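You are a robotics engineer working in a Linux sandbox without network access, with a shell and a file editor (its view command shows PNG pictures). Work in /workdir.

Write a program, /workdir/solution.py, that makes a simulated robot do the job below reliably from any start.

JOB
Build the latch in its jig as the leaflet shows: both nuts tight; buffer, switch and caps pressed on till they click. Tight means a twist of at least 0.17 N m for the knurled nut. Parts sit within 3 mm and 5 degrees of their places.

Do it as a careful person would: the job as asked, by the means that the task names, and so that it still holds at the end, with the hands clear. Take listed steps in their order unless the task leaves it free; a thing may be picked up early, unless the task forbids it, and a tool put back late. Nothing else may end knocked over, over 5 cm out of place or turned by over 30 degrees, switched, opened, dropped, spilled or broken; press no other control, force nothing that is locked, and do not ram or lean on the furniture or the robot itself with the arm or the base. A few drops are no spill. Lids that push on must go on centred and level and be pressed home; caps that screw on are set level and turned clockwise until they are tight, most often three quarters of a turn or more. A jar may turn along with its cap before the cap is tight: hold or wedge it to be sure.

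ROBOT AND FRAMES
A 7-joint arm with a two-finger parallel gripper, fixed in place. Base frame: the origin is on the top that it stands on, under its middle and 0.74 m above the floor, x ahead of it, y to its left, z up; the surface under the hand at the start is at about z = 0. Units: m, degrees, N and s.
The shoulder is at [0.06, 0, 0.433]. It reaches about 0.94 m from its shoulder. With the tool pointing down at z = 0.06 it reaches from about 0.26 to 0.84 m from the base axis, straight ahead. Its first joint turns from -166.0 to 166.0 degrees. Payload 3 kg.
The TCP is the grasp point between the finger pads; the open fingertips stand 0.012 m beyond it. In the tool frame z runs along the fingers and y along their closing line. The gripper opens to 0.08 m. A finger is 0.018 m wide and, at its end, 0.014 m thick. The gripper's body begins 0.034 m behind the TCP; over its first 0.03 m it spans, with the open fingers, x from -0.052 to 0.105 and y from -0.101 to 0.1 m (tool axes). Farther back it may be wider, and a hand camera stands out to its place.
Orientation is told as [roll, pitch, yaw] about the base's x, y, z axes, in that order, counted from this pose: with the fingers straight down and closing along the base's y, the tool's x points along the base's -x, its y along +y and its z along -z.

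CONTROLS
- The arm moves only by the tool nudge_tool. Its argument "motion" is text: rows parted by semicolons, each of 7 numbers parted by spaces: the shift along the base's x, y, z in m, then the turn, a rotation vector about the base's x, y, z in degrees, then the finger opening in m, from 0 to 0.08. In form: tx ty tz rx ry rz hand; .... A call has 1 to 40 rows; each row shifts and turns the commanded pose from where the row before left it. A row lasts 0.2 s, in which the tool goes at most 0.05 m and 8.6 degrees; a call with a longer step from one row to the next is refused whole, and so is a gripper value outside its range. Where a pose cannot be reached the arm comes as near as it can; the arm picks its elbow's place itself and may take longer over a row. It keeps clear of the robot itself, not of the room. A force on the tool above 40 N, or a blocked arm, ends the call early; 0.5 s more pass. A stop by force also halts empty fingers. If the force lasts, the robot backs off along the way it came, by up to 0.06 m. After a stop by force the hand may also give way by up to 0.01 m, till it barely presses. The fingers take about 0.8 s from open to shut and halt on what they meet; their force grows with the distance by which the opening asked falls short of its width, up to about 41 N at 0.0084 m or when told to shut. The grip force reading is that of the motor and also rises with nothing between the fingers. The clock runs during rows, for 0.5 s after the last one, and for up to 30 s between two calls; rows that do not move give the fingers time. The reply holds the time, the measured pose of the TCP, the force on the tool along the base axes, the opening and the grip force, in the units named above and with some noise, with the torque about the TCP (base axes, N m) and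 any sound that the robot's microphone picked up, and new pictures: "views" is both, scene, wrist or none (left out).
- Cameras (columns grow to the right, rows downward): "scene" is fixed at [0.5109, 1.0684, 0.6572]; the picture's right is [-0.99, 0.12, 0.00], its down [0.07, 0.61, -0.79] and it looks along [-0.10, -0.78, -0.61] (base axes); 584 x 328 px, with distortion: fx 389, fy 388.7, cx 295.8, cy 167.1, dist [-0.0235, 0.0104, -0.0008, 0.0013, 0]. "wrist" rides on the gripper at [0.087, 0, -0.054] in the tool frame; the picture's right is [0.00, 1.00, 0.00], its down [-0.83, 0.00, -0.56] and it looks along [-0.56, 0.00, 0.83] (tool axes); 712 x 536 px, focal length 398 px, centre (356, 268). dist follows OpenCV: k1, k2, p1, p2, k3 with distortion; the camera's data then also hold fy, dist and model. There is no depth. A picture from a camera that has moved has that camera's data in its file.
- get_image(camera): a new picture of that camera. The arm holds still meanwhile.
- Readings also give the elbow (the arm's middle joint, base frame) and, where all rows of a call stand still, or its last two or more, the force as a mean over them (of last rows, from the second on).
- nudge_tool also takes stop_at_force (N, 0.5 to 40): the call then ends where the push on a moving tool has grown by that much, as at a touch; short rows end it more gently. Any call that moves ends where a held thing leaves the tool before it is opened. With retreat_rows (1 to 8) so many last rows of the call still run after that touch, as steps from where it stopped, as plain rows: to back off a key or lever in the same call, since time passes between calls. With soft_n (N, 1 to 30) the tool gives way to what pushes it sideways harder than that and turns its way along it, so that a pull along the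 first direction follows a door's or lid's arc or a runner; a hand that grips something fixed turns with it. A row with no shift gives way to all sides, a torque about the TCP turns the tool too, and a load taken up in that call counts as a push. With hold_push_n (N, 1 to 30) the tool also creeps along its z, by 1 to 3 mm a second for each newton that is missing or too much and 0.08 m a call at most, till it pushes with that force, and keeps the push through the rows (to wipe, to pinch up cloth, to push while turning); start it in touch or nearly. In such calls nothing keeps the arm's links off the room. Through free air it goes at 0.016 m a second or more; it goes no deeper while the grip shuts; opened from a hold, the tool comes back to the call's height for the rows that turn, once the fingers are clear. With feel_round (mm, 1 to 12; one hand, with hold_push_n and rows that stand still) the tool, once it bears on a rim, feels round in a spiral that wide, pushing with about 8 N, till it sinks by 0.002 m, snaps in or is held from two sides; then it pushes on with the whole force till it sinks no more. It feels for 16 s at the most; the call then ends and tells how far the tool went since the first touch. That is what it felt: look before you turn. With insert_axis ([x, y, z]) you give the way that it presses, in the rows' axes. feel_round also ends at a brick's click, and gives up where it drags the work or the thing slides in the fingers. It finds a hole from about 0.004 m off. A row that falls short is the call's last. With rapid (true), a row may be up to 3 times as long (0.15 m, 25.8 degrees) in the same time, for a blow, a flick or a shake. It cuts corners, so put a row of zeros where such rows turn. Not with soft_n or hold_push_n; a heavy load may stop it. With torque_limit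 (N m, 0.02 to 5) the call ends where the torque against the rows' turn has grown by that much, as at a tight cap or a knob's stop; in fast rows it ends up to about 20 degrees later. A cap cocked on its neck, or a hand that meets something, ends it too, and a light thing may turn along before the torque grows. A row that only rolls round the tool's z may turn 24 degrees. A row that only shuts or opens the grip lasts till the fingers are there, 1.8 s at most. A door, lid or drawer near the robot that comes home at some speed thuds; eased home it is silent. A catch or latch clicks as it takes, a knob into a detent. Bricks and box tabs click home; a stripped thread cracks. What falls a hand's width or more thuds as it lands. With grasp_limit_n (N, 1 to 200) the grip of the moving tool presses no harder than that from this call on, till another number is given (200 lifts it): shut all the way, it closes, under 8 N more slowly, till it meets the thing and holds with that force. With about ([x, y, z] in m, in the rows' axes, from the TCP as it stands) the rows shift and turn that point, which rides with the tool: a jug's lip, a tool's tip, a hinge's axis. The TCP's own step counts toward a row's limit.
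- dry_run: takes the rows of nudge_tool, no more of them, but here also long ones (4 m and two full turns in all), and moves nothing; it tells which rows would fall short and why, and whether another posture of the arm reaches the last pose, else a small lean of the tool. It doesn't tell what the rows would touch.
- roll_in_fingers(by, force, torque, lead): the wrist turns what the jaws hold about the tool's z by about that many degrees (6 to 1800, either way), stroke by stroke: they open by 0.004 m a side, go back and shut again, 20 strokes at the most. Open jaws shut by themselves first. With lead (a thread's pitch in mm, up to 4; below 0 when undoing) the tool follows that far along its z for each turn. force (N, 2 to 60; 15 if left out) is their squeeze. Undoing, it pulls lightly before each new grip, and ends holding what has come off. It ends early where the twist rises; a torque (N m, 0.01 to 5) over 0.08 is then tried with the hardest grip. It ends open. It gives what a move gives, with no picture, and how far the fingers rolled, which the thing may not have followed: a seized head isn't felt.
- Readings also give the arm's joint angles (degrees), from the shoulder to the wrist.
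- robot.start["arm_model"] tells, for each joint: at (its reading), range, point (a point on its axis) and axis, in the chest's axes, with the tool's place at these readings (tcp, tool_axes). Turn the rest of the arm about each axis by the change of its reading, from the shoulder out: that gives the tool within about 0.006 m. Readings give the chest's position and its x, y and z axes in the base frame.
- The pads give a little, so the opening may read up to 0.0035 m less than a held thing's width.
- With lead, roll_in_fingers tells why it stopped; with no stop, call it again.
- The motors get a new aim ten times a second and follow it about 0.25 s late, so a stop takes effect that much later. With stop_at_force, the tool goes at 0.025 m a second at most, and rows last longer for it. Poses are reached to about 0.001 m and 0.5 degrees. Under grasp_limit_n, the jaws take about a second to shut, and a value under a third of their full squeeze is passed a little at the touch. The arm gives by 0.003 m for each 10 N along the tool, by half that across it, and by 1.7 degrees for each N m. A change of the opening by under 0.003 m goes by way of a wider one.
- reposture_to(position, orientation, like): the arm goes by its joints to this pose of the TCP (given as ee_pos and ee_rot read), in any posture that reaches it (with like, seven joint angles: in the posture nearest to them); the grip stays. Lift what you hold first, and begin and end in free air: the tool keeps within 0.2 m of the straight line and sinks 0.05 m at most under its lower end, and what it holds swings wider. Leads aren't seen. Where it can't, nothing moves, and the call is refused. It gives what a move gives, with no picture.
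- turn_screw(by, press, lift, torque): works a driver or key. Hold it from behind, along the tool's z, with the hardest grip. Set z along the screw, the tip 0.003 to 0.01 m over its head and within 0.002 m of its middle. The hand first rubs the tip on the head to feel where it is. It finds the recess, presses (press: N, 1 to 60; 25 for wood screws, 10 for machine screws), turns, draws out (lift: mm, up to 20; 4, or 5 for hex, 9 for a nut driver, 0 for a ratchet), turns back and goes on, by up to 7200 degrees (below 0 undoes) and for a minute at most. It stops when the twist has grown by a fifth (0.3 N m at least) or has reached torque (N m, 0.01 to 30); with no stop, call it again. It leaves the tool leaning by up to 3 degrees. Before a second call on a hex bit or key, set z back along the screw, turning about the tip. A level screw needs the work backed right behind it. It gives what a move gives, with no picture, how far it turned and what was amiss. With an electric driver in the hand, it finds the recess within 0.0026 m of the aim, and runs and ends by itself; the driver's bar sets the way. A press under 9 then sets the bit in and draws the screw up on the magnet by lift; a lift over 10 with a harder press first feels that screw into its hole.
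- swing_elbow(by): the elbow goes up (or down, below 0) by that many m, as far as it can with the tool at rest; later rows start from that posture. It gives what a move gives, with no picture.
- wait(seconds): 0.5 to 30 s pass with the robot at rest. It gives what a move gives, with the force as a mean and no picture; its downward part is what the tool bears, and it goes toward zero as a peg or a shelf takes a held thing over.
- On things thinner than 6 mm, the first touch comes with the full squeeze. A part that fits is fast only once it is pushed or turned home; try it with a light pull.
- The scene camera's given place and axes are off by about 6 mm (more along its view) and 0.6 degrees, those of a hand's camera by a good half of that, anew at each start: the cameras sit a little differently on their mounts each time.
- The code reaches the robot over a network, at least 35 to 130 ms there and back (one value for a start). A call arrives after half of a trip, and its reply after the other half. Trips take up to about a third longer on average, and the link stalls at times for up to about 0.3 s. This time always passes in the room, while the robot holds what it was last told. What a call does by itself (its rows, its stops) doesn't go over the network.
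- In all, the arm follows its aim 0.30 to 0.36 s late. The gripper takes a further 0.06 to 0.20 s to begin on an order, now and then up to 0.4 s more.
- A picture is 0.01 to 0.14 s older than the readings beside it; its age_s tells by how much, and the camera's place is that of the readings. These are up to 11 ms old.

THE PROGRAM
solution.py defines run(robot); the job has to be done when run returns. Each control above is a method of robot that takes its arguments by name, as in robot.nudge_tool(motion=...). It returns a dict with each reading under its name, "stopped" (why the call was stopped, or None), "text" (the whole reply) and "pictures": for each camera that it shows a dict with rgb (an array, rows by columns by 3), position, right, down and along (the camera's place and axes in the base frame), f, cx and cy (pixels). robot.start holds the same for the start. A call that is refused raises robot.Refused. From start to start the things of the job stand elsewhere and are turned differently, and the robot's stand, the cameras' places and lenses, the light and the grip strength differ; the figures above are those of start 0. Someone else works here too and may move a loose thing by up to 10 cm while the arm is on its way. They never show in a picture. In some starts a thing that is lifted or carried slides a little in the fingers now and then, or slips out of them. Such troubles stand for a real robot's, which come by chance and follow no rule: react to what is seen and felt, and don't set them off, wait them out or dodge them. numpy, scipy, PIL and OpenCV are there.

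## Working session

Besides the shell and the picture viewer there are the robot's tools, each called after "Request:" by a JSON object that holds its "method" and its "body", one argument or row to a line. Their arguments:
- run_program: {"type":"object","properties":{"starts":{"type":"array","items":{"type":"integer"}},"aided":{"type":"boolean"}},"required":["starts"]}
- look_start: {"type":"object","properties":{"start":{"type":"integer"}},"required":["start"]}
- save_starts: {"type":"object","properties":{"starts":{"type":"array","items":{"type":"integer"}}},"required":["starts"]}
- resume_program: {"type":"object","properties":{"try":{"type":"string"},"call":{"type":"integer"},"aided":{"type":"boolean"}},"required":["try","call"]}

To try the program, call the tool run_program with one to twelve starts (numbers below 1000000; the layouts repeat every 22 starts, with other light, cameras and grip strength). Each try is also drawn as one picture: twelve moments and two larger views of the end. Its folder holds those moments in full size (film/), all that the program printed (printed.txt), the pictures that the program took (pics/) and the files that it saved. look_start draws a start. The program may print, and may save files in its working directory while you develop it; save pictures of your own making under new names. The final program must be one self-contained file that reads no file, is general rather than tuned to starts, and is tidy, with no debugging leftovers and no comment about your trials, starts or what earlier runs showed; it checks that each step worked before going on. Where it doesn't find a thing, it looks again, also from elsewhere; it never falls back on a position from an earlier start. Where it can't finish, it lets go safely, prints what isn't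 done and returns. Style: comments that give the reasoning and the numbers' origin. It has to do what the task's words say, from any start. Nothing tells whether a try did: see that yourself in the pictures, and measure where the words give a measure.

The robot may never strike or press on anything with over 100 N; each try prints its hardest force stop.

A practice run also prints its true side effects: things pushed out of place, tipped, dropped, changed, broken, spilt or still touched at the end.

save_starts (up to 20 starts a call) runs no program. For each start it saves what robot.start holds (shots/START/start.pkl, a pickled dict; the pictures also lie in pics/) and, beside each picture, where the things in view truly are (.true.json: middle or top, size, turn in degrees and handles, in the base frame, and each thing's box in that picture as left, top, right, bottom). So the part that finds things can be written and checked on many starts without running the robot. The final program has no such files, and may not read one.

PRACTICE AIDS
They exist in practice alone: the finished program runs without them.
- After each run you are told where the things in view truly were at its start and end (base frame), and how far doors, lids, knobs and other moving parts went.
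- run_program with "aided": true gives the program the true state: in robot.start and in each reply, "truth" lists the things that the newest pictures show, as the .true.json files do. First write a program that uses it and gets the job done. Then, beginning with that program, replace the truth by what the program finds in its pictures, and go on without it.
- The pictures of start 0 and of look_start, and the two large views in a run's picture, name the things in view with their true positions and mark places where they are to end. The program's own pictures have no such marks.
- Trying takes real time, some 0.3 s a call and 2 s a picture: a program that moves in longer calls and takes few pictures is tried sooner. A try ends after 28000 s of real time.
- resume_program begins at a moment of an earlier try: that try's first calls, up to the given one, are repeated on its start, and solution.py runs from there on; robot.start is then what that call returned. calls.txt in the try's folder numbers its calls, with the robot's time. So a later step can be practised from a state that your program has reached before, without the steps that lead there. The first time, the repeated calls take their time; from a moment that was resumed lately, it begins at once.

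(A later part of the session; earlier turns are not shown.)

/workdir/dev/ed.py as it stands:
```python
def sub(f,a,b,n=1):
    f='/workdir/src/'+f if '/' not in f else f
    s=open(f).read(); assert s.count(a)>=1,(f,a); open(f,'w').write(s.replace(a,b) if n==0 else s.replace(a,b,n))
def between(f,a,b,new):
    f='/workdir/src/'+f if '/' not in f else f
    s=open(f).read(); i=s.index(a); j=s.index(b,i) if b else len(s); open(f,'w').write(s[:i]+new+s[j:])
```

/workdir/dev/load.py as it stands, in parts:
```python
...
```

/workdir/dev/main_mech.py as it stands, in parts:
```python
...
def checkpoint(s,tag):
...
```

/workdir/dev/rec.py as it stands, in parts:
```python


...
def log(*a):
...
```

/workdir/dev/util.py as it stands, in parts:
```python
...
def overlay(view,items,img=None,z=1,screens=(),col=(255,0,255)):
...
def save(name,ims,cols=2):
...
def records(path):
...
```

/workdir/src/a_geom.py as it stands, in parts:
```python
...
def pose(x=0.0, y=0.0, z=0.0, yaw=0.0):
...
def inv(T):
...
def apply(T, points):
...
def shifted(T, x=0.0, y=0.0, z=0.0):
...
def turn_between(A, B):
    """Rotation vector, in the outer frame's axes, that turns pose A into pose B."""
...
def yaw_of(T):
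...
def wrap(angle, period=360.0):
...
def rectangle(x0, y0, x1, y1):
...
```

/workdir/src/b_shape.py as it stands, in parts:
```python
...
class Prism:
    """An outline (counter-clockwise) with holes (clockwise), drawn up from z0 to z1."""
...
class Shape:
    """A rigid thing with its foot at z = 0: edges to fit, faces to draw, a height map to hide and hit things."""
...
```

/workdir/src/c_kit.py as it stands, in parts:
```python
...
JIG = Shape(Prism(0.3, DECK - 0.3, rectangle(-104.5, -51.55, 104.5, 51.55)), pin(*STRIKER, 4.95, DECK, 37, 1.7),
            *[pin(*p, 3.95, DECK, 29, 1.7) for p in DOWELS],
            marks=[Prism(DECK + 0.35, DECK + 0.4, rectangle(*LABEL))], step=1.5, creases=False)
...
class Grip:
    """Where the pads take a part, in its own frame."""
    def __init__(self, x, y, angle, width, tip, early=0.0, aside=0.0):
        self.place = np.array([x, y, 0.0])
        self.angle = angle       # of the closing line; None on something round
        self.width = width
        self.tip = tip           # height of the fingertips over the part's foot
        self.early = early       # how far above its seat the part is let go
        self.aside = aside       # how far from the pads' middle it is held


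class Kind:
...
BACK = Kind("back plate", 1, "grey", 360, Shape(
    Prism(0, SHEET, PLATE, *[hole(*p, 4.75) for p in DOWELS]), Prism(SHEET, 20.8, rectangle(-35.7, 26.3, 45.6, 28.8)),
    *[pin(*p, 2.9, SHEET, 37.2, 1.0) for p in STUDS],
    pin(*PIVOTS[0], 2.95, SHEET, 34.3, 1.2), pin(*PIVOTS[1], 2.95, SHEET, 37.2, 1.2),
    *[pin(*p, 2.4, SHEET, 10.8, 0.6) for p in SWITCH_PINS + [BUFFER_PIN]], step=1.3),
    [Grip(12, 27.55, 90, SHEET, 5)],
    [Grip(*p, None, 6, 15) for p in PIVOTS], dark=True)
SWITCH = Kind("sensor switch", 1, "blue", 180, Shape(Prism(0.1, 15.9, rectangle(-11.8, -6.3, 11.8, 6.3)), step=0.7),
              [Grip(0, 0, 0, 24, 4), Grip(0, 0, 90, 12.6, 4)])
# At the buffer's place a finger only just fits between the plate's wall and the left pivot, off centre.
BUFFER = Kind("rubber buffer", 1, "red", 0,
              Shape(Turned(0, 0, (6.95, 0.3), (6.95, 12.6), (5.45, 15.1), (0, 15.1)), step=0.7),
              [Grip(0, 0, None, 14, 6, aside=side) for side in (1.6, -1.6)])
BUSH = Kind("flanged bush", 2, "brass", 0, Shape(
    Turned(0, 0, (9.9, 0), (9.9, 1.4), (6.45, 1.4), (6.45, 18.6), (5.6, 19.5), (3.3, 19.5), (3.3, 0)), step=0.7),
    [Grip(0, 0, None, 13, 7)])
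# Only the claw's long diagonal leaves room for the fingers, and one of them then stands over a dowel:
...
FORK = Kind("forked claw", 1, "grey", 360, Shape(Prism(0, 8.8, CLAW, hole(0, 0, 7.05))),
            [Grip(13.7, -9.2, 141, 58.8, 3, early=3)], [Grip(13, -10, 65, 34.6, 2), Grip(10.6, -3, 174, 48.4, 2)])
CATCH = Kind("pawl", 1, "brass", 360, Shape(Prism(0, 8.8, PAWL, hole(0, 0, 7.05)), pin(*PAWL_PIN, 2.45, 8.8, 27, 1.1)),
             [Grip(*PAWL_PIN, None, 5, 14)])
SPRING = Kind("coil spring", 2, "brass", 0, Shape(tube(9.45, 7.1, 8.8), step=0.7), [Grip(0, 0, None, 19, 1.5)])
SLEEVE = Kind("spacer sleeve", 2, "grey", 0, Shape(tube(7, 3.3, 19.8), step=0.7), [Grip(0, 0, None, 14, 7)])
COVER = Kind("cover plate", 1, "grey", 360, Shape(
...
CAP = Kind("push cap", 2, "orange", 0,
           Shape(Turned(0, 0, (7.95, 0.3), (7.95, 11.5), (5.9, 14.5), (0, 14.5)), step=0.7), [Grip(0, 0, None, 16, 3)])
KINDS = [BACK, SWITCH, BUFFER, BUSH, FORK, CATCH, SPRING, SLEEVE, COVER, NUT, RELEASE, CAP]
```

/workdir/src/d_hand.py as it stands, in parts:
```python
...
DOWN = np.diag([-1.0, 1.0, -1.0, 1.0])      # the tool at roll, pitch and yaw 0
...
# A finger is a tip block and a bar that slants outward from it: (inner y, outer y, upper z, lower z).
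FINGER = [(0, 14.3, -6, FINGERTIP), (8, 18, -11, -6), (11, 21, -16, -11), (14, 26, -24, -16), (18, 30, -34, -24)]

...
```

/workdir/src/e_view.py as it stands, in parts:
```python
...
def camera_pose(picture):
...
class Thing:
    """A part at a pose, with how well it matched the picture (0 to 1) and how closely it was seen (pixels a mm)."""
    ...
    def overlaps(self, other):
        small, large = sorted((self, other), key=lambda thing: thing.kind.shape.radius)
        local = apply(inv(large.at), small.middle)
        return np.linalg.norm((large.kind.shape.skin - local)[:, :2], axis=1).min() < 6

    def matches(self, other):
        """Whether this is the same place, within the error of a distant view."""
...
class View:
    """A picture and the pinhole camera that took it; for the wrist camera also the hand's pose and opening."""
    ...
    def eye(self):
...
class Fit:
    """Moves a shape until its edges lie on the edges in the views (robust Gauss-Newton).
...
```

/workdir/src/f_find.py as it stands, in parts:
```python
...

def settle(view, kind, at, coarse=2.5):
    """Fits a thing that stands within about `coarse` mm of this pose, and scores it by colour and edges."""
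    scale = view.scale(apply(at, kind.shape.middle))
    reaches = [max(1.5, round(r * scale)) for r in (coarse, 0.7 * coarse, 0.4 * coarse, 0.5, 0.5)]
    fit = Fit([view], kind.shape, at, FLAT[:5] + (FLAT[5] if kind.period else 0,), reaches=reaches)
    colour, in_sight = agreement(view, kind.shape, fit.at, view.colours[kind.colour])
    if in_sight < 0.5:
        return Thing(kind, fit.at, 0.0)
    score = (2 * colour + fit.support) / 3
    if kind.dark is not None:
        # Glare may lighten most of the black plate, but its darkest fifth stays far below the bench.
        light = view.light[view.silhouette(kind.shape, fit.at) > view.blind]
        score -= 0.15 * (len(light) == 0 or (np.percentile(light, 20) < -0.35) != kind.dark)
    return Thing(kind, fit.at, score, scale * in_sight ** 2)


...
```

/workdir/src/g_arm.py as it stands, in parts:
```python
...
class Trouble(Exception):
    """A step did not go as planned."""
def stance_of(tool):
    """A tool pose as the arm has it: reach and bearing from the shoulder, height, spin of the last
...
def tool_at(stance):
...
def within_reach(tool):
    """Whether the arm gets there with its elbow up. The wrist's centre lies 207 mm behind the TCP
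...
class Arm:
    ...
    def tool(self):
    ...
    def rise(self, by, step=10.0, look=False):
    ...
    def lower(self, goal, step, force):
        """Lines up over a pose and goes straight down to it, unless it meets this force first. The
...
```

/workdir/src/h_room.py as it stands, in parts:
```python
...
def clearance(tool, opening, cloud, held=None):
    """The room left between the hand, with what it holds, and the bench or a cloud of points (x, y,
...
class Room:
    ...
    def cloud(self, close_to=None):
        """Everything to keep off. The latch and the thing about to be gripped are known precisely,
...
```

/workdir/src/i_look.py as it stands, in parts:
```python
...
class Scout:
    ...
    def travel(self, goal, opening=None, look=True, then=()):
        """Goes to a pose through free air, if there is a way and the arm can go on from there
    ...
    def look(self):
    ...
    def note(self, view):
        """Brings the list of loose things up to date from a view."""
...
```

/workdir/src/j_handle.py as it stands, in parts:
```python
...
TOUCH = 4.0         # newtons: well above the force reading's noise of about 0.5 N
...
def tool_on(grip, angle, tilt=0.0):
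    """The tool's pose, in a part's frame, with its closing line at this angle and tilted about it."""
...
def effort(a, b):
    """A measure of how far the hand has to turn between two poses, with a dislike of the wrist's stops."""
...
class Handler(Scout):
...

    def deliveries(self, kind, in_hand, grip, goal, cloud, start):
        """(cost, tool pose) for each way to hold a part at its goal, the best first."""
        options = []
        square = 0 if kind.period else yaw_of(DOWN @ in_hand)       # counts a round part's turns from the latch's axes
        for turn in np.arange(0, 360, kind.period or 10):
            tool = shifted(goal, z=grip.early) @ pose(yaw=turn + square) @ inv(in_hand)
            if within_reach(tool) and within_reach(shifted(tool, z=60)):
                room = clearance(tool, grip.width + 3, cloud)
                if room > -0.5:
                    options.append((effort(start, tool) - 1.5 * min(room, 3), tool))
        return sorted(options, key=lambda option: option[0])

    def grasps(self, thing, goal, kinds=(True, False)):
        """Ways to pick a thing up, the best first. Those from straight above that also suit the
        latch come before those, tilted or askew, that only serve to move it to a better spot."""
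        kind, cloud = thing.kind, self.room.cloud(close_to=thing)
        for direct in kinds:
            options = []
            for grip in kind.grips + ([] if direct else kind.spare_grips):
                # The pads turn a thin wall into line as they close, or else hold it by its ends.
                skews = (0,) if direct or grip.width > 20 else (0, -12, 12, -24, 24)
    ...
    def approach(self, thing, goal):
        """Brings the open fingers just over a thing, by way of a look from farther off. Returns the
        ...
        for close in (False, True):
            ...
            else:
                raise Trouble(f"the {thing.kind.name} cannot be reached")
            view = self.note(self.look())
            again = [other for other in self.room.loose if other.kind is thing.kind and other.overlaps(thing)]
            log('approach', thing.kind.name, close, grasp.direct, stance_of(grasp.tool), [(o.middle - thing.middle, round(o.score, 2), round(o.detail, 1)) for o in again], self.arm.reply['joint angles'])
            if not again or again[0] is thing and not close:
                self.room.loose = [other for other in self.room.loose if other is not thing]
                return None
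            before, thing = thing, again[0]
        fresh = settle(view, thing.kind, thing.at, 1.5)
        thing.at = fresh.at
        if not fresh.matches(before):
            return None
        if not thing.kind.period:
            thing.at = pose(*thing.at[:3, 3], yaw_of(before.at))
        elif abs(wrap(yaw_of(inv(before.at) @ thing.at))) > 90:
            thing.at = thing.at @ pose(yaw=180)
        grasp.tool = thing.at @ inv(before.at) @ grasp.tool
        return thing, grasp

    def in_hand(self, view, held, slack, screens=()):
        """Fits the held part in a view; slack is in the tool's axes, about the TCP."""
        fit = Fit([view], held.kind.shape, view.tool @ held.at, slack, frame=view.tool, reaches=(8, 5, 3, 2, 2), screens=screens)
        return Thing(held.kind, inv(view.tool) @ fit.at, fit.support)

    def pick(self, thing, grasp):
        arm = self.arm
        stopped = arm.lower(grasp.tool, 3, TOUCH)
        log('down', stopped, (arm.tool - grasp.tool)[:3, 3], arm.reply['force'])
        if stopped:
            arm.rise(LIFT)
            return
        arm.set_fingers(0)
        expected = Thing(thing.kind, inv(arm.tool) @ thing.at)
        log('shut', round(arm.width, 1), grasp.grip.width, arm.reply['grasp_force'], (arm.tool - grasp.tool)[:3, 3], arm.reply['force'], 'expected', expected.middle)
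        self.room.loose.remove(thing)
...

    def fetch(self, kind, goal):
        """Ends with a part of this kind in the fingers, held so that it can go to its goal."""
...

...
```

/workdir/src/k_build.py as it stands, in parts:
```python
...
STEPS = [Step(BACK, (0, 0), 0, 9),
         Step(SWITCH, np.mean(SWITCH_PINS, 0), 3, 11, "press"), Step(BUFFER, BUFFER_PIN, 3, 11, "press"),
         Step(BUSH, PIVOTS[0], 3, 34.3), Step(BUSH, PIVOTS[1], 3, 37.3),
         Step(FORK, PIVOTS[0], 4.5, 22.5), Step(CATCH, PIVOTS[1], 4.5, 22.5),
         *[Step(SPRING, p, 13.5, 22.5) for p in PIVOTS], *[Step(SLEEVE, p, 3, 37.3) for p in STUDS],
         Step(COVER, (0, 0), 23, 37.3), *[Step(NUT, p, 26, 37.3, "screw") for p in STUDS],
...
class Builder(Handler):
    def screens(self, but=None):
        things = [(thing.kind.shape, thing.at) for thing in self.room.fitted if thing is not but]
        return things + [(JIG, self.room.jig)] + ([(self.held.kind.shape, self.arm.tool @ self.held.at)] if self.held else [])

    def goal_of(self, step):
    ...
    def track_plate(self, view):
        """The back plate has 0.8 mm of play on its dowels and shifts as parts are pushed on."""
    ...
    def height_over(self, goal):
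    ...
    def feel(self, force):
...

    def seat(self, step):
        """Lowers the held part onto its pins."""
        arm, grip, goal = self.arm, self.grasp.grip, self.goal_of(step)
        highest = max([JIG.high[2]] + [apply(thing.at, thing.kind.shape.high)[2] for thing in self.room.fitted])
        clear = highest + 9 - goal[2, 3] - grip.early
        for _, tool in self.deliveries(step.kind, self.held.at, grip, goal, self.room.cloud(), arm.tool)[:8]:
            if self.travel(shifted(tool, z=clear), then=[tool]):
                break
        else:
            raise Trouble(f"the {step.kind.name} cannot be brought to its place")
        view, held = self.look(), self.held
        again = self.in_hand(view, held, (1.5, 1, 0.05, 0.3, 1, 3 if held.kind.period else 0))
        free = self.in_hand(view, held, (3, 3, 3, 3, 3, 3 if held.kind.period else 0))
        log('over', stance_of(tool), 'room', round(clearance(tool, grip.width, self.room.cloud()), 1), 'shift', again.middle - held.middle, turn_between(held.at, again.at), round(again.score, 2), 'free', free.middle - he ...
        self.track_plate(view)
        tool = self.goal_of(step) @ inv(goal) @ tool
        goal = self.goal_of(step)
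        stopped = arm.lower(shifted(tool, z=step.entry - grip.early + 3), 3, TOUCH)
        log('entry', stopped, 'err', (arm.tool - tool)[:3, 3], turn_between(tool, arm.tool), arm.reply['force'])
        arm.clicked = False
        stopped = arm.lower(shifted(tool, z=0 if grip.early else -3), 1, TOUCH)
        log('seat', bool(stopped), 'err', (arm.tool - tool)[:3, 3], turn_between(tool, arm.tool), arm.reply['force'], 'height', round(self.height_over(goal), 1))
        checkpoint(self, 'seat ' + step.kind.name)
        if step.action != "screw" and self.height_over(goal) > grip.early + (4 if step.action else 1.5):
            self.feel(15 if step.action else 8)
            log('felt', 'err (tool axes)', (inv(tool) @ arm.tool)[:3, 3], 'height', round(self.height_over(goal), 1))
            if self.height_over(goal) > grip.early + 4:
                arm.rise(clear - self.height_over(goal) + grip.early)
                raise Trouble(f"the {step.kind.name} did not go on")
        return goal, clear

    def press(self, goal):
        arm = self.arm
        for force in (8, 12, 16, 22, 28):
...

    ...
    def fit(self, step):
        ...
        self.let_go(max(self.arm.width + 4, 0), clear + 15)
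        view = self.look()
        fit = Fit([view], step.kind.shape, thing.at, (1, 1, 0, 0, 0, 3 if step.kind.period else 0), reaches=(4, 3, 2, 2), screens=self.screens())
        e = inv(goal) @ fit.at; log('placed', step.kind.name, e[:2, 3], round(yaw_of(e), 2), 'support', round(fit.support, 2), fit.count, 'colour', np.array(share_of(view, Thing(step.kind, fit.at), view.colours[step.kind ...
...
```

Request:
{"method": "run_program", "body": {
  "starts": [0]
}}

```text
start 0: the program crashed; ended at 115 s after 62 calls; force stops 0; side effects: latch stop is still touched; picture: runs/017_start0/film.png
truly, at the start (base frame, m): back plate middle [0.457, 0.548, 0.019], turned -99.0 degrees; forked claw middle [0.63, 0.275, 0.005], turned 109.0 degrees; pawl middle [0.362, 0.32, 0.014], turned 72.0 degrees; flanged bush middle [0.711, 0.427, 0.01], turned 153.0 degrees; coil spring middle [0.399, 0.403, 0.004], turned 165.0 degrees; spacer sleeve middle [0.346, 0.387, 0.01], turned 52.0 degrees; flanged bush middle [0.495, 0.191, 0.01], turned -69.0 degrees; coil spring middle [0.255, 0.319, 0.004], turned 179.0 degrees; spacer sleeve middle [0.654, 0.429, 0.01], turned 69.0 degrees; cover plate middle [0.259, 0.149, 0.01], turned -121.0 degrees; release lever middle [0.263, -0.15, 0.011], turned 120.0 degrees; rubber buffer middle [0.607, 0.53, 0.008], turned 52.0 degrees; sensor switch middle [0.405, 0.137, 0.008], turned -166.0 degrees; knurled nut middle [0.442, 0.086, 0.008], turned -173.0 degrees; push cap middle [0.559, 0.445, 0.007], turned -55.0 degrees; knurled nut middle [0.388, 0.001, 0.008], turned -128.0 degrees
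truly, at the end (base frame, m): back plate middle [0.481, 0.297, 0.039], turned -135.0 degrees; pawl middle [0.362, 0.32, 0.014], turned 72.0 degrees; coil spring middle [0.399, 0.403, 0.004], turned 165.0 degrees; spacer sleeve middle [0.346, 0.387, 0.01], turned 52.0 degrees; coil spring middle [0.255, 0.319, 0.004], turned 179.0 degrees; cover plate middle [0.259, 0.149, 0.01], turned -121.0 degrees; release lever middle [0.263, -0.15, 0.011], turned 120.0 degrees; rubber buffer middle [0.607, 0.53, 0.038], turned 52.0 degrees; sensor switch middle [0.508, 0.349, 0.031], turned -135.0 degrees; push cap middle [0.559, 0.445, 0.007], turned -55.0 degrees; push cap middle [0.333, 0.474, 0.007], turned -152.0 degrees
Traceback (most recent call last):
  File "solution.py", line 1517, in run
    for step in STEPS[len(s.room.fitted):]: s.fit(step)
                                            ~~~~~^^^^^^
  File "solution.py", line 1445, in fit
    self.fetch(step.kind, self.goal_of(step))
    ~~~~~~~~~~^^^^^^^^^^^^^^^^^^^^^^^^^^^^^^^
  File "solution.py", line 1300, in fetch
    self.set_aside(goal)
    ~~~~~~~~~~~~~~^^^^^^
  File "solution.py", line 1327, in set_aside
    raise Trouble(f"there is no room to put the {kind.name} down")
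<run_path>.Trouble: there is no room to put the rubber buffer down
```

```bash
cd /workdir; python3 - <<'E'
exec(open('/workdir/dev/ed.py').read())
sub('d_hand.py',"(11, 21, -16, -11), (14, 26, -24, -16)","(11, 21.5, -17, -11), (14, 26, -24, -17)")
sub('c_kit.py',"Grip(0, 0, None, 14, 6, aside=side)","Grip(0, 0, None, 14, 6.5, aside=side)")
E
cat > /tmp/d.py <<'E'
exec(open('/workdir/dev/util.py').read())
room=Room();room.jig=pose(480,296,0,-135);P=shifted(room.jig,z=20)
for st in STEPS:
    goal=P@pose(*st.place,st.level);c=room.cloud()
    for g in st.kind.grips:
        angs=range(0,360,10) if g.angle is None else (g.angle,g.angle+180)
        print(st.kind.name,g.aside,' '.join('%d'%np.floor(clearance(shifted(goal,z=g.early)@tool_on(g,a),g.width+3,c)) if len(angs)>2 and st.kind is not BUFFER else '%.1f'%clearance(shifted(goal,z=g.early)@tool_on(g,a),g.width+3,c) for a in angs))
    room.fitted.append(Thing(st.kind,goal))
E
python3 /tmp/d.py; grep -v checkpoint runs/017_start0/log.txt | grep -E "entry|seat|down|placed" | cut -c1-200
```

```text
back plate 0.0 5.0 5.0
sensor switch 0.0 3.7 3.7
sensor switch 0.0 -1.9 -1.9
rubber buffer 1.6 0.8 -2.0 -4.2 -6.2 -7.0 -7.0 -7.0 -5.9 -4.8 -3.6 -4.3 -5.1 -5.9 -7.0 -7.0 -7.0 -6.6 -4.7 -1.6 -4.6 -6.7 -7.0 -7.0 -7.0 -5.8 -5.1 -4.3 -3.6 -4.8 -6.0 -7.0 -7.0 -7.0 -6.1 -4.3 -1.9
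rubber buffer -1.6 -1.6 -4.6 -6.7 -7.0 -7.0 -7.0 -5.8 -5.1 -4.3 -3.6 -4.8 -6.0 -7.0 -7.0 -7.0 -6.1 -4.3 -1.9 0.8 -2.0 -4.2 -6.2 -7.0 -7.0 -7.0 -5.9 -4.8 -3.6 -4.3 -5.1 -5.9 -7.0 -7.0 -7.0 -6.6 -4.7
flanged bush 0.0 -1 -3 -3 -3 -3 -3 -2 -1 0 1 0 -1 -1 -2 -1 -1 -1 -2 -1 -3 -3 -3 -3 -3 -2 -1 0 1 0 -1 -1 -2 -1 -1 -1 -2
flanged bush 0.0 2 3 3 1 -1 -2 -3 -4 -3 -3 -3 -3 -3 -2 -1 1 1 2 2 3 3 1 -1 -2 -3 -4 -3 -3 -3 -3 -3 -2 -1 1 1 2
forked claw 0.0 1.2 1.2
pawl 0.0 0 -3 -4 -5 -4 -4 -4 -5 -4 -3 -1 1 3 4 2 1 1 1 0 -3 -4 -5 -4 -4 -4 -5 -4 -3 -1 1 3 4 2 1 1 1
coil spring 0.0 -1 -3 -4 -5 -5 -5 -4 -3 -2 -2 -3 -3 -2 -2 -2 -2 -2 -2 -1 -3 -4 -5 -5 -5 -4 -3 -2 -2 -3 -3 -2 -2 -2 -2 -2 -2
coil spring 0.0 1 1 -2 -5 -7 -8 -8 -6 -6 -6 -6 -6 -5 -4 -3 -1 0 1 1 1 -2 -5 -7 -8 -8 -6 -6 -6 -6 -6 -5 -4 -3 -1 0 1
spacer sleeve 0.0 -3 -3 -2 0 0 -2 -4 -5 -5 -4 -4 -4 -4 -3 -3 -3 -3 -3 -3 -3 -2 0 0 -2 -4 -5 -5 -4 -4 -4 -4 -3 -3 -3 -3 -3
spacer sleeve 0.0 -1 2 4 5 5 5 4 1 1 2 0 -3 -4 -4 -4 -4 -4 -3 -1 2 4 5 5 5 4 1 1 2 0 -3 -4 -4 -4 -4 -4 -3
cover plate 0.0 7.1 7.1
knurled nut 0.0 2 2 6 8 8 8 8 8 8 8 8 8 8 8 4 2 2 3 2 2 6 8 8 8 8 8 8 8 8 8 8 8 4 2 2 3
knurled nut 0.0 6 8 8 8 8 8 8 8 8 8 8 8 5 3 4 4 3 3 6 8 8 8 8 8 8 8 8 8 8 8 5 3 4 4 3 3
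release lever 0.0 4.7 4.7
push cap 0.0 -4 -3 -2 1 2 0 0 0 1 0 0 2 2 0 -3 -3 -3 -3 -4 -3 -2 1 2 0 0 0 1 0 0 2 2 0 -3 -3 -3 -3
push cap 0.0 -1 2 0 0 0 0 0 0 0 1 -1 -1 -2 -2 -2 -1 -2 -2 -1 2 0 0 0 0 0 0 0 1 -1 -1 -2 -2 -2 -1 -2 -2
[30] down None [1.37 0.5  0.1 ] [-0.1, -0.3, 0.2]
[35] entry None err [ 0.57  0.14 13.83] [ 0.1  -0.15  0.03] [-0.3, 1.3, -1.6]
[36] seat True err [ 0.37  0.74 11.23] [ 0.03 -0.23 -0.17] [0.5, 1.0, -4.0] height 11.2
[40] placed back plate [-0.27 -0.4 ] -0.03 support 0.87 507 colour [0.98 0.91] hand said [-0.93 -0.5 ] 71.8
[45] down None [0.1 0.3 0.4] [0.4, -0.2, -0.3]
[50] entry None err [-0.43  0.25 11.79] [ 0.05 -0.06  0.16] [0.3, 0.2, 0.5]
[51] seat True err [ 0.27 -0.15  1.39] [0.12 0.01 0.16] [0.8, -0.5, 0.0] height 1.4
[55] placed sensor switch [ 0.16 -0.25] -179.76 support 0.94 137 colour [0.83 1.  ] hand said [-0.18  0.34] 99.0
[60] down None [-0.45  1.1   0.4 ] [0.1, -0.4, -0.5]
```

```bash
cd /workdir; grep -v checkpoint runs/017_start0/log.txt | sed -n 3,30p | cut -c1-330
```

```text
[27] approach back plate False True [679.43  51.52  17.    29.64  -0.     0.  ] [(array([-0.03,  0.17, -0.  ]), 0.92, 2.3)] [13.7, 68.3, 46.4, 87.6, -59.7, 51.2, 0.6]
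[29] approach back plate True True [679.5   51.53  17.    29.55  -0.     0.  ] [(array([0., 0., 0.]), 0.92, 2.3)] [15.1, 70.9, 44.7, 85.6, -60.2, 49.9, 0.5]
[30] down None [1.37 0.5  0.1 ] [-0.1, -0.3, 0.2]
[31] shut 2.8 3.0 41.4 [1.27 0.6  0.  ] [-0.5, 0.3, -0.4] expected [-11.26  28.99  -1.6 ]
[32] lifted 2.8 shift [-0.45 -1.51  0.09] [0.24 0.02 0.1 ] 0.78 free [-0.35 -1.51 -0.18] [0.58 0.1  0.08] 0.83
[34] over [508.83  31.91  36.97  13.16   0.24   0.03] room 4.9 shift [0.73 0.18 0.35] [ 0.7  -0.09 -0.23] 0.46 free [0.31 0.1  2.11] [-0.61  1.05 -0.41] 0.61 [-13.5, 50.3, 37.8, 123.7, -67.4, 30.5, 32.0]
[35] entry None err [ 0.57  0.14 13.83] [ 0.1  -0.15  0.03] [-0.3, 1.3, -1.6]
[36] seat True err [ 0.37  0.74 11.23] [ 0.03 -0.23 -0.17] [0.5, 1.0, -4.0] height 11.2
[37] feel stopped in row 3: it sank and bears again, or is held from two sides; the commanded pose is now the measured one ['mean force: [1.51, -0.86, 4.49]', 'the tool went since the first touch: [-0.0001, 0.0004, -0.0017]', 'stopped in row 3: it sank and bears again, or is held from two sides; the commanded pose is now the mea
[37] felt err (tool axes) [-0.5   0.56 -3.23] height 3.5
[40] placed back plate [-0.27 -0.4 ] -0.03 support 0.87 507 colour [0.98 0.91] hand said [-0.93 -0.5 ] 71.8
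[42] approach sensor switch False True [371.05  21.67  16.    81.96  -0.     0.  ] [(array([ 0.22, -0.  , -0.  ]), 0.93, 2.6)] [-32.7, 37.7, 37.3, 146.2, -84.7, 21.5, -20.8]
[44] approach sensor switch True True [371.26  21.66  16.    82.62   0.     0.  ] [(array([-0.05, -0.12,  0.  ]), 0.93, 3.5)] [-27.6, 46.3, 31.4, 140.4, -95.0, 22.4, -13.7]
[45] down None [0.1 0.3 0.4] [0.4, -0.2, -0.3]
[46] shut 23.1 24 41.4 [0.  0.3 0.4] [-0.8, 0.5, -0.5] expected [0.27 0.06 8.4 ]
[47] lifted 23.1 shift [-0.08 -0.15  0.01] [-0.03 -0.39  0.43] 1.0 free [-0.23 -0.17  0.11] [-0.47 -0.4  -0.18] 1.0
[49] over [567.84  37.9   39.41  97.7   -0.49   0.01] room 3.2 shift [0.68 0.19 0.02] [-0.01  0.22  0.18] 0.91 free [-0.56 -0.01  0.96] [0.35 0.63 0.52] 1.0 [-10.2, 57.1, 45.9, 113.6, -67.0, 41.5, -55.9]
[49]   plate [-0.33 -0.31] 0.01 0.64 645
[50] entry None err [-0.43  0.25 11.79] [ 0.05 -0.06  0.16] [0.3, 0.2, 0.5]
[51] heard heard: snap
[51] seat True err [ 0.27 -0.15  1.39] [0.12 0.01 0.16] [0.8, -0.5, 0.0] height 1.4
[52] eased 1.4 [-0.1, -0.7, 0.2]
[55] placed sensor switch [ 0.16 -0.25] -179.76 support 0.94 137 colour [0.83 1.  ] hand said [-0.18  0.34] 99.0
[57] approach rubber buffer False False [761.81  43.98  18.    96.02  -0.    -0.  ] [(array([-0.09,  0.2 ,  0.  ]), 0.96, 2.5)] [18.4, 80.4, 47.4, 57.4, -55.3, 62.0, -77.0]
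[59] approach rubber buffer True False [761.89  43.99  18.    96.01   0.    -0.  ] [(array([ 0.12, -0.18, -0.  ]), 0.96, 3.4)] [21.7, 86.4, 45.3, 50.6, -55.1, 59.9, -78.9]
[60] down None [-0.45  1.1   0.4 ] [0.1, -0.4, -0.5]
[61] shut 13.1 14 40.6 [-0.55  1.1   0.4 ] [0.4, -0.9, 0.8] expected [-0.45  0.47 10.7 ]
[62] lifted 13.1 shift [-1.07 -0.62 -0.  ] [ 0.05 -0.02  0.  ] 0.98 free [-1.15 -0.63  0.06] [ 0.18  0.02 -0.  ] 0.98
```

```bash
cd /workdir; cat >> dev/util.py <<'E'
def states(run):
    S=[]
    with open(f'runs/{run}/states.pkl','rb') as f:
        while True:
            try: S.append(pickle.load(f))
            except EOFError: return S
def viewat(R,i,st):
    r=R[i][2];p=r['pictures']['wrist'];g=camera_pose(p);return View(p,g@st['me'],g@inv(st['gm']),r['grip_width']*1000)
E
cat > /tmp/e.py <<'E'
exec(open('/workdir/dev/util.py').read())
st=states('017_start0')[0][2];ims=[]
for run,i,z in (('012_start0',70,8.6),('015_start0',65,10.9),('017_start0',62,10.7)):
    R=records('runs/'+run);v=viewat(R,i,st)
    at=pose(0,0,z+7.7)@DOWN
    f=Fit([v],BUFFER.shape,v.tool@at,(3,3,3,3,3,0),frame=v.tool,reaches=(8,5,3,2,2));print(run,(inv(v.tool)@f.at)[:3,3],f.support)
    ims.append(overlay(v,[(BUFFER.shape,f.at)],z=3)[1050:1500,800:1300])
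save('pics/m5.png',ims,3)
R=records('runs/017_start0');S=states('017_start0');h=S[1][2]['held'][1]
v=viewat(R,34,st)
for z in (0,1,2,3,4):
  for reaches in ((8,5,3,2,2),(14,10,8,5,3,2,2,2)):
    t=time.time();f=Fit([v],BACK.shape,v.tool@pose(z=z)@h,(3,1,3,1,3,1),frame=v.tool,reaches=reaches);d=inv(v.tool)@f.at@inv(h);print(z,d[:3,3],turn_between(np.eye(4),d),round(f.support,2),round(time.time()-t,2))
save('pics/m6.png',[overlay(v,[(BACK.shape,f.at)],z=2)],1)
E
python3 /tmp/e.py
```

```text
012_start0 [ 0.01 -0.13 14.93] 0.9811320754716981
015_start0 [-1.73 -0.11 18.62] 0.9824561403508771
017_start0 [-1.54 -0.19 18.43] 0.9838709677419355
0 [0.16 0.03 2.17] [-0.59  1.08 -0.39] 0.61 0.03
0 [ 0.07 -0.01  3.02] [ 0.46  3.04 -0.09] 0.84 0.04
1 [0.15 0.03 2.17] [-0.59  1.03 -0.4 ] 0.61 0.03
1 [ 0.07 -0.01  3.03] [ 0.46  3.04 -0.09] 0.84 0.04
2 [ 0.07 -0.01  3.03] [ 0.45  3.04 -0.09] 0.85 0.02
2 [ 0.07 -0.01  3.03] [ 0.46  3.05 -0.09] 0.84 0.04
3 [ 0.11 -0.04  3.16] [ 0.32  2.97 -0.06] 0.75 0.02
3 [ 0.07 -0.01  3.03] [ 0.46  3.05 -0.1 ] 0.84 0.03
4 [ 0.28 -0.09  3.58] [-0.05  2.75 -0.04] 0.7 0.02
4 [ 0.07 -0.01  3.03] [ 0.45  3.05 -0.1 ] 0.85 0.03
```

View /workdir/pics/m5.png

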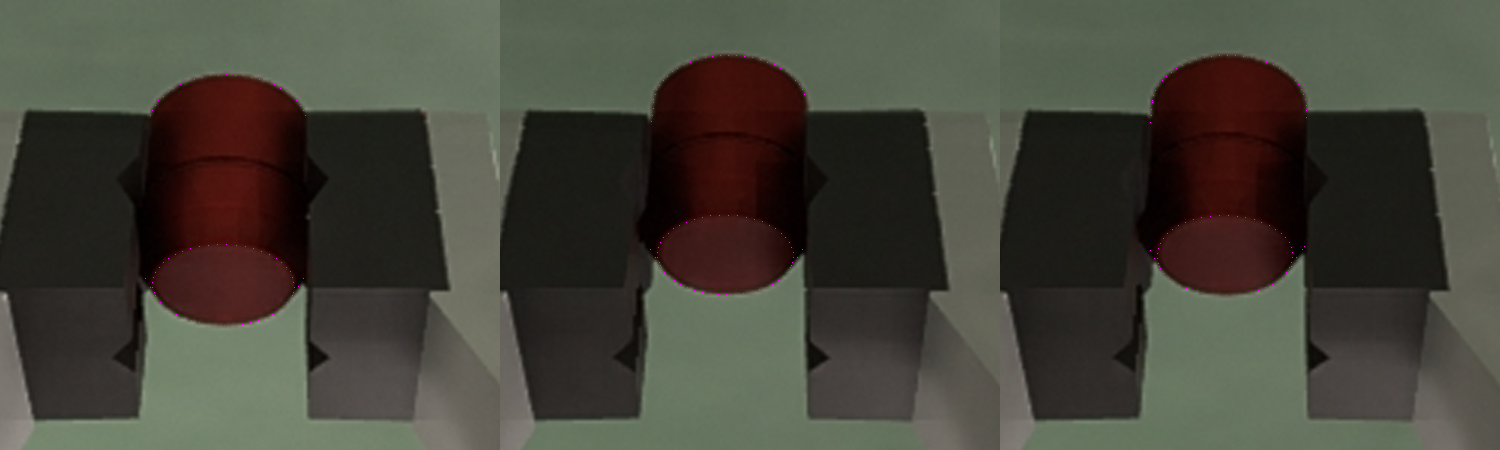

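```bash
cd /workdir; python3 - <<'E'
exec(open('/workdir/dev/ed.py').read())
k='c_kit.py'
sub(k,"# how far above its seat the part is let go","# how far above its seat it may be let go if the fingers lack room")
sub(k,'''SWITCH = Kind("sensor switch", 1, "blue", 180, Shape(Prism(0.1, 15.9, rectangle(-11.8, -6.3, 11.8, 6.3)), step=0.7),
              [Grip(0, 0, 0, 24, 4), Grip(0, 0, 90, 12.6, 4)])''','''SWITCH = Kind("sensor switch", 1, "blue", 180, Shape(
    Prism(0.1, 15.9, rectangle(-11.8, -6.3, 11.8, 6.3)),
    *[Prism(15.9, 18.7, rectangle(x - 2, -0.4, x + 2, 0.4)) for x in (-7, 0, 7)], step=0.7),
    [Grip(0, 0, 0, 24, 3)], [Grip(0, 0, 90, 12.6, 3)])''')
sub(k,"[Grip(0, 0, None, 13, 7)]","[Grip(0, 0, None, 13, 8, early=8)]")
sub(k,"141, 58.8, 3, early=3)","141, 58.8, 2, early=6)")
sub(k,"[Grip(0, 0, None, 19, 1.5)]","[Grip(0, 0, None, 19, 2, early=5)]")
sub(k,"[Grip(0, 0, None, 14, 7)]","[Grip(0, 0, None, 14, 9)]")
sub(k,"[Grip(0, 0, None, 16, 3)]","[Grip(0, 0, None, 16, 4)]")
sub('e_view.py',"        return np.linalg.norm((large.kind.shape.skin - local)[:, :2], axis=1).min() < 6","        spots = np.vstack([large.kind.shape.skin, large.kind.shape.middle])\n        return np.linalg.norm((spots - local)[:, :2], axis=1).min() < 6")
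sub('f_find.py',"def settle(view, kind, at, coarse=2.5):","def settle(view, kind, at, coarse=2.5, least_in_sight=0.5):")
sub('f_find.py',"if in_sight < 0.5:","if in_sight < least_in_sight:")
j='j_handle.py'
between(j,'    def deliveries','    def grasps','''    def deliveries(self, kind, in_hand, grip, goal, cloud, start):
        """(cost, tool pose with the part seated, height at which to let go) for each way to hold a
        part at its goal, the best first."""
        options = []
        square = 0 if kind.period else yaw_of(DOWN @ in_hand)       # counts a round part's turns from the latch's axes
        for turn in np.arange(0, 360, kind.period or 5):
            tool = goal @ pose(yaw=turn + square) @ inv(in_hand)
            if within_reach(tool) and within_reach(shifted(tool, z=60)):
                for early in np.unique(np.linspace(0, grip.early, 5)):
                    room = clearance(shifted(tool, z=early), grip.width + 3, cloud)
                    if room > -0.5:
                        options.append((effort(start, tool) - 3 * min(room, 1.5) - 0.5 * min(room, 3) + 0.4 * early, tool, early))
                    if room > 1.5:
                        break
        return sorted(options, key=lambda option: option[0])

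''')
between(j,'            view = self.note(self.look())\n            again','    def pick','''            view = self.note(self.look())
            again = [other for other in self.room.loose if other.kind is thing.kind and other.overlaps(thing)]
            fresh = settle(view, thing.kind, again[0].at, least_in_sight=0.2) if again else None
            log('approach', thing.kind.name, close, grasp.direct, stance_of(grasp.tool), fresh and (fresh.middle - thing.middle, round(fresh.score, 2), round(fresh.detail, 1)), self.arm.reply['joint angles'])
            self.room.loose = [other for other in self.room.loose if other not in again]
            if not again or fresh.score < 0.55:
                return None
            before, thing = thing, Thing(thing.kind, fresh.at, fresh.score, max(fresh.detail, 1))
            self.room.loose.append(thing)
        if not thing.matches(before):
            return None
        if not thing.kind.period:
            thing.at = pose(*thing.at[:3, 3], yaw_of(before.at))
        elif abs(wrap(yaw_of(inv(before.at) @ thing.at))) > 90:
            thing.at = thing.at @ pose(yaw=180)
        grasp.tool = thing.at @ inv(before.at) @ grasp.tool
        return thing, grasp

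    def check_grip(self, view, screens=()):
        """Measures how the part sits in the fingers now. It can slide along the pads, mostly
        downward, and turn about the closing line; a round one is also free about its own axis."""
        held = self.held
        slack = (3, 0.7, 3, 0.7, 3, 3 if held.kind.period else 0)
        fits = [Fit([view], held.kind.shape, view.tool @ pose(z=slide) @ held.at, slack, frame=view.tool,
                    reaches=reaches, screens=screens)
                for slide, reaches in ((0, (4, 3, 2, 2)), (0, (14, 10, 7, 5, 3, 2, 2)), (3, (10, 7, 5, 3, 2, 2)), (6, (10, 7, 5, 3, 2, 2)))]
        fit = max(fits, key=lambda fit: fit.support + 0.03 * (fit is fits[0]))
        d = inv(view.tool) @ fit.at @ inv(held.at); log('  grip', round(self.arm.width, 1), 'moved', apply(inv(view.tool) @ fit.at, held.kind.shape.middle) - held.middle, turn_between(np.eye(4), d), [round(f.support, 2) for f in fits])
        if fit.support < 0.45:
            raise Trouble(f"the {held.kind.name} does not sit in the fingers as it should")
        held.at = inv(view.tool) @ fit.at

''')
between(j,"        view = self.look()\n        self.held = self.in_hand",'    def fetch',"        self.check_grip(self.look())\n\n")
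b='k_build.py'
between(b,'    def seat','    def press','''    def seat(self, step):
        """Lowers the held part onto its pins."""
        arm, grip, goal = self.arm, self.grasp.grip, self.goal_of(step)
        highest = max([JIG.high[2]] + [apply(thing.at, thing.kind.shape.high)[2] for thing in self.room.fitted])
        clear = highest + 12 - goal[2, 3]
        for _, tool, early in self.deliveries(step.kind, self.held.at, grip, goal, self.room.cloud(), arm.tool)[:8]:
            if self.travel(shifted(tool, z=clear), then=[tool]):
                break
        else:
            raise Trouble(f"the {step.kind.name} cannot be brought to its place")
        view, before = self.look(), inv(goal) @ tool @ self.held.at
        self.check_grip(view)
        self.track_plate(view)
        goal = self.goal_of(step)
        tool = goal @ before @ inv(self.held.at)
        log('over', stance_of(tool), 'early', early, 'room', round(clearance(shifted(tool, z=early), grip.width, self.room.cloud()), 1), arm.reply['joint angles'])
        stopped = arm.lower(shifted(tool, z=step.entry + 4), 3, TOUCH)
        log('entry', stopped, 'err', (arm.tool - tool)[:3, 3], turn_between(tool, arm.tool), arm.reply['force'])
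        arm.clicked = False
        stopped = arm.lower(shifted(tool, z=early or -3), 1, TOUCH)
        log('seat', bool(stopped), 'err', (arm.tool - tool)[:3, 3], turn_between(tool, arm.tool), arm.reply['force'], 'height', round(self.height_over(goal), 1))
        checkpoint(self, 'seat ' + step.kind.name)
        if step.action != "screw" and self.height_over(goal) > early + (4 if step.action else 1.5):
            self.check_grip(self.look(), self.screens(self.held))
        if step.action != "screw" and self.height_over(goal) > early + (4 if step.action else 1.5):
            self.feel(15 if step.action else 8)
            log('felt', 'err (tool axes)', (inv(tool) @ arm.tool)[:3, 3], 'height', round(self.height_over(goal), 1))
            if self.height_over(goal) > early + 4:
                arm.rise(clear - self.height_over(goal))
                raise Trouble(f"the {step.kind.name} did not go on")
        return goal, clear

''')
sub(b,"if self.held else [])","if self.held not in (None, but) else [])")
E
sed -i 's/shifted(goal,z=g.early)/shifted(goal,z=g.early)/' /tmp/d.py; python3 /tmp/d.py | grep -v buffer; cat > /tmp/f.py <<'E'
exec(open('/tmp/d.py').read().split('for st in STEPS')[0])
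class H(Handler):
    def __init__(s): pass
h=H()
for st in STEPS:
    goal=P@pose(*st.place,st.level);c=room.cloud();g=st.kind.grips[0];t=time.time()
    o=h.deliveries(st.kind,inv(tool_on(g,g.angle if g.angle is not None else 120)),g,goal,c,tool_at((500,30,100,45,0,0)))
    print(st.kind.name,len(o),[(round(float(c_),1),round(float(stance_of(tl)[3])),float(e),round(float(clearance(shifted(tl,z=e),g.width+3,c)),1)) for c_,tl,e in o[:3]],round(time.time()-t,2))
    room.fitted.append(Thing(st.kind,goal))
E
python3 /tmp/f.py; ./build.sh dev/rec.py dev/main_mech.py
```

```text
back plate 0.0 5.0 5.0
sensor switch 0.0 2.7 2.7
flanged bush 0.0 0 -1 -1 -1 -1 -1 -1 -1 0 1 0 -1 0 1 2 2 2 1 0 -1 -1 -1 -1 -1 -1 -1 0 1 0 -1 0 1 2 2 2 1
flanged bush 0.0 4 4 4 1 -1 -2 -3 -3 -3 -3 -3 -3 -3 -2 -1 1 3 4 4 4 4 1 -1 -2 -3 -3 -3 -3 -3 -3 -3 -2 -1 1 3 4
forked claw 0.0 3.2 3.2
pawl 0.0 0 -3 -4 -5 -4 -4 -4 -5 -4 -3 -1 1 3 4 2 1 1 1 0 -3 -4 -5 -4 -4 -4 -5 -4 -3 -1 1 3 4 2 1 1 1
coil spring 0.0 2 1 1 0 0 -1 -1 -1 -1 -1 -1 -1 -1 0 3 1 2 2 2 1 1 0 0 -1 -1 -1 -1 -1 -1 -1 -1 0 3 1 2 2
coil spring 0.0 3 1 -2 -5 -7 -8 -8 -6 -2 -1 -1 -1 -1 -1 -1 -1 2 3 3 1 -2 -5 -7 -8 -8 -6 -2 -1 -1 -1 -1 -1 -1 -1 2 3
spacer sleeve 0.0 -2 -2 -2 0 1 -2 -4 -5 -5 -4 -4 -4 -4 -3 -2 -2 -2 -2 -2 -2 -2 0 1 -2 -4 -5 -5 -4 -4 -4 -4 -3 -2 -2 -2 -2
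spacer sleeve 0.0 -1 2 4 5 5 5 5 3 3 3 0 -2 -2 -2 -2 -2 -2 -2 -1 2 4 5 5 5 5 3 3 3 0 -2 -2 -2 -2 -2 -2 -2
cover plate 0.0 7.1 7.1
knurled nut 0.0 2 2 6 8 8 8 8 8 8 8 8 8 8 8 4 2 2 3 2 2 6 8 8 8 8 8 8 8 8 8 8 8 4 2 2 3
knurled nut 0.0 6 8 8 8 8 8 8 8 8 8 8 8 5 3 4 4 3 3 6 8 8 8 8 8 8 8 8 8 8 8 5 3 4 4 3 3
release lever 0.0 4.7 4.7
push cap 0.0 -4 -3 -2 1 2 0 0 0 1 0 0 3 3 0 -3 -3 -3 -3 -4 -3 -2 1 2 0 0 0 1 0 0 3 3 0 -3 -3 -3 -3
push cap 0.0 -1 2 1 1 1 1 1 1 1 2 -1 -1 -2 -2 -2 -1 -2 -2 -1 2 1 1 1 1 1 1 1 2 -1 -1 -2 -2 -2 -1 -2 -2
back plate 1 [(-1.7, 193, 0.0, 5.0)] 0.0
sensor switch 2 [(-5.0, 97, 0.0, 2.7), (-3.2, -83, 0.0, 2.7)] 0.01
rubber buffer 2 [(-1.9, 101, 0.0, 0.8), (2.1, 96, 0.0, -0.4)] 0.1
flanged bush 162 [(-4.8, 10, 0.0, 1.7), (-3.0, 15, 0.0, 1.0), (-2.8, 5, 0.0, 1.0)] 0.45
flanged bush 52 [(-5.2, 76, 0.0, 2.4), (-5.0, 91, 0.0, 2.5), (-5.0, 101, 0.0, 2.9)] 0.34
forked claw 0 [] 0.0
pawl 0 [] 0.0
coil spring 80 [(-3.8, 55, 3.75, 1.9), (-3.7, 60, 3.75, 1.9), (-3.6, 65, 3.75, 1.8)] 0.52
coil spring 43 [(-4.7, 91, 0.0, 1.9), (-4.6, 96, 0.0, 1.9), (-4.5, 81, 1.25, 2.3)] 0.46
spacer sleeve 8 [(-4.2, 135, 0.0, 2.4), (-4.2, -45, 0.0, 2.4), (-3.5, -40, 0.0, 1.4)] 0.14
spacer sleeve 41 [(-5.4, 9, 0.0, 3.1), (-5.3, 4, 0.0, 3.7), (-5.2, -1, 0.0, 3.3)] 0.17
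cover plate 1 [(-1.7, 193, 0.0, 7.1)] 0.0
knurled nut 61 [(-6.0, 45, 0.0, 8.7), (-5.9, 50, 0.0, 8.7), (-5.9, 40, 0.0, 8.7)] 0.12
knurled nut 61 [(-6.0, 44, 0.0, 3.7), (-5.9, 49, 0.0, 3.1), (-5.9, 39, 0.0, 5.1)] 0.12
release lever 0 [] 0.0
push cap 37 [(-5.9, 40, 0.0, 3.7), (-5.8, 35, 0.0, 3.7), (-5.7, 30, 0.0, 3.7)] 0.14
push cap 40 [(-5.3, 11, 0.0, 2.7), (-4.8, 111, 0.0, 2.8), (-4.7, 6, 0.0, 1.6)] 0.13
1531 solution.py
```

```bash
cd /workdir; ls; ls src dev; wc -l src/* dev/*; cat build.sh; ls runs | tail
```

```text
__pycache__
build.sh
dev
pics
runs
shots
solution.py
src
start0
dev:
ba.py
ba2.py
ba3.py
base.py
cal0.npy
cal0b.npy
cal0c.npy
ed.py
ex.py
jigs.pkl
kin.py
load.py
main_mech.py
main_survey.py
meas.py
mk_state.py
rec.py
shapefit.py
state.py
t_bias.py
t_find.py
t_jig.py
util.py
x1.py
x2.py
x3.py

src:
a_geom.py
b_shape.py
c_kit.py
d_hand.py
e_view.py
f_find.py
g_arm.py
h_room.py
i_look.py
j_handle.py
k_build.py
    77 src/a_geom.py
   147 src/b_shape.py
   116 src/c_kit.py
    36 src/d_hand.py
   201 src/e_view.py
   149 src/f_find.py
   128 src/g_arm.py
   113 src/h_room.py
   160 src/i_look.py
   205 src/j_handle.py
   121 src/k_build.py
    31 dev/ba.py
    39 dev/ba2.py
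    61 dev/ba3.py
    31 dev/base.py
     1 dev/cal0.npy
     1 dev/cal0b.npy
     1 dev/cal0c.npy
     6 dev/ed.py
    16 dev/ex.py
    13 dev/jigs.pkl
    34 dev/kin.py
    15 dev/load.py
    28 dev/main_mech.py
    14 dev/main_survey.py
    65 dev/meas.py
    10 dev/mk_state.py
    28 dev/rec.py
    58 dev/shapefit.py
     1 dev/state.py
    23 dev/t_bias.py
    31 dev/t_find.py
    19 dev/t_jig.py
    35 dev/util.py
    20 dev/x1.py
    26 dev/x2.py
    17 dev/x3.py
  2077 total
#!/bin/bash
# build.sh [dev files...]
cd /workdir
python3 - "$@" <<'PY'
import glob,sys
parts=[open(f).read().strip('\n') for f in sorted(glob.glob('src/*.py'))+sys.argv[1:]]
open('solution.py','w').write('\n\n\n'.join(parts)+'\n')
PY
python3 -m py_compile solution.py && wc -l solution.py
011_start2
011_start21
011_start3
011_start8
012_start0
013_start0
014_start0
015_start0
016_start0
017_start0
```

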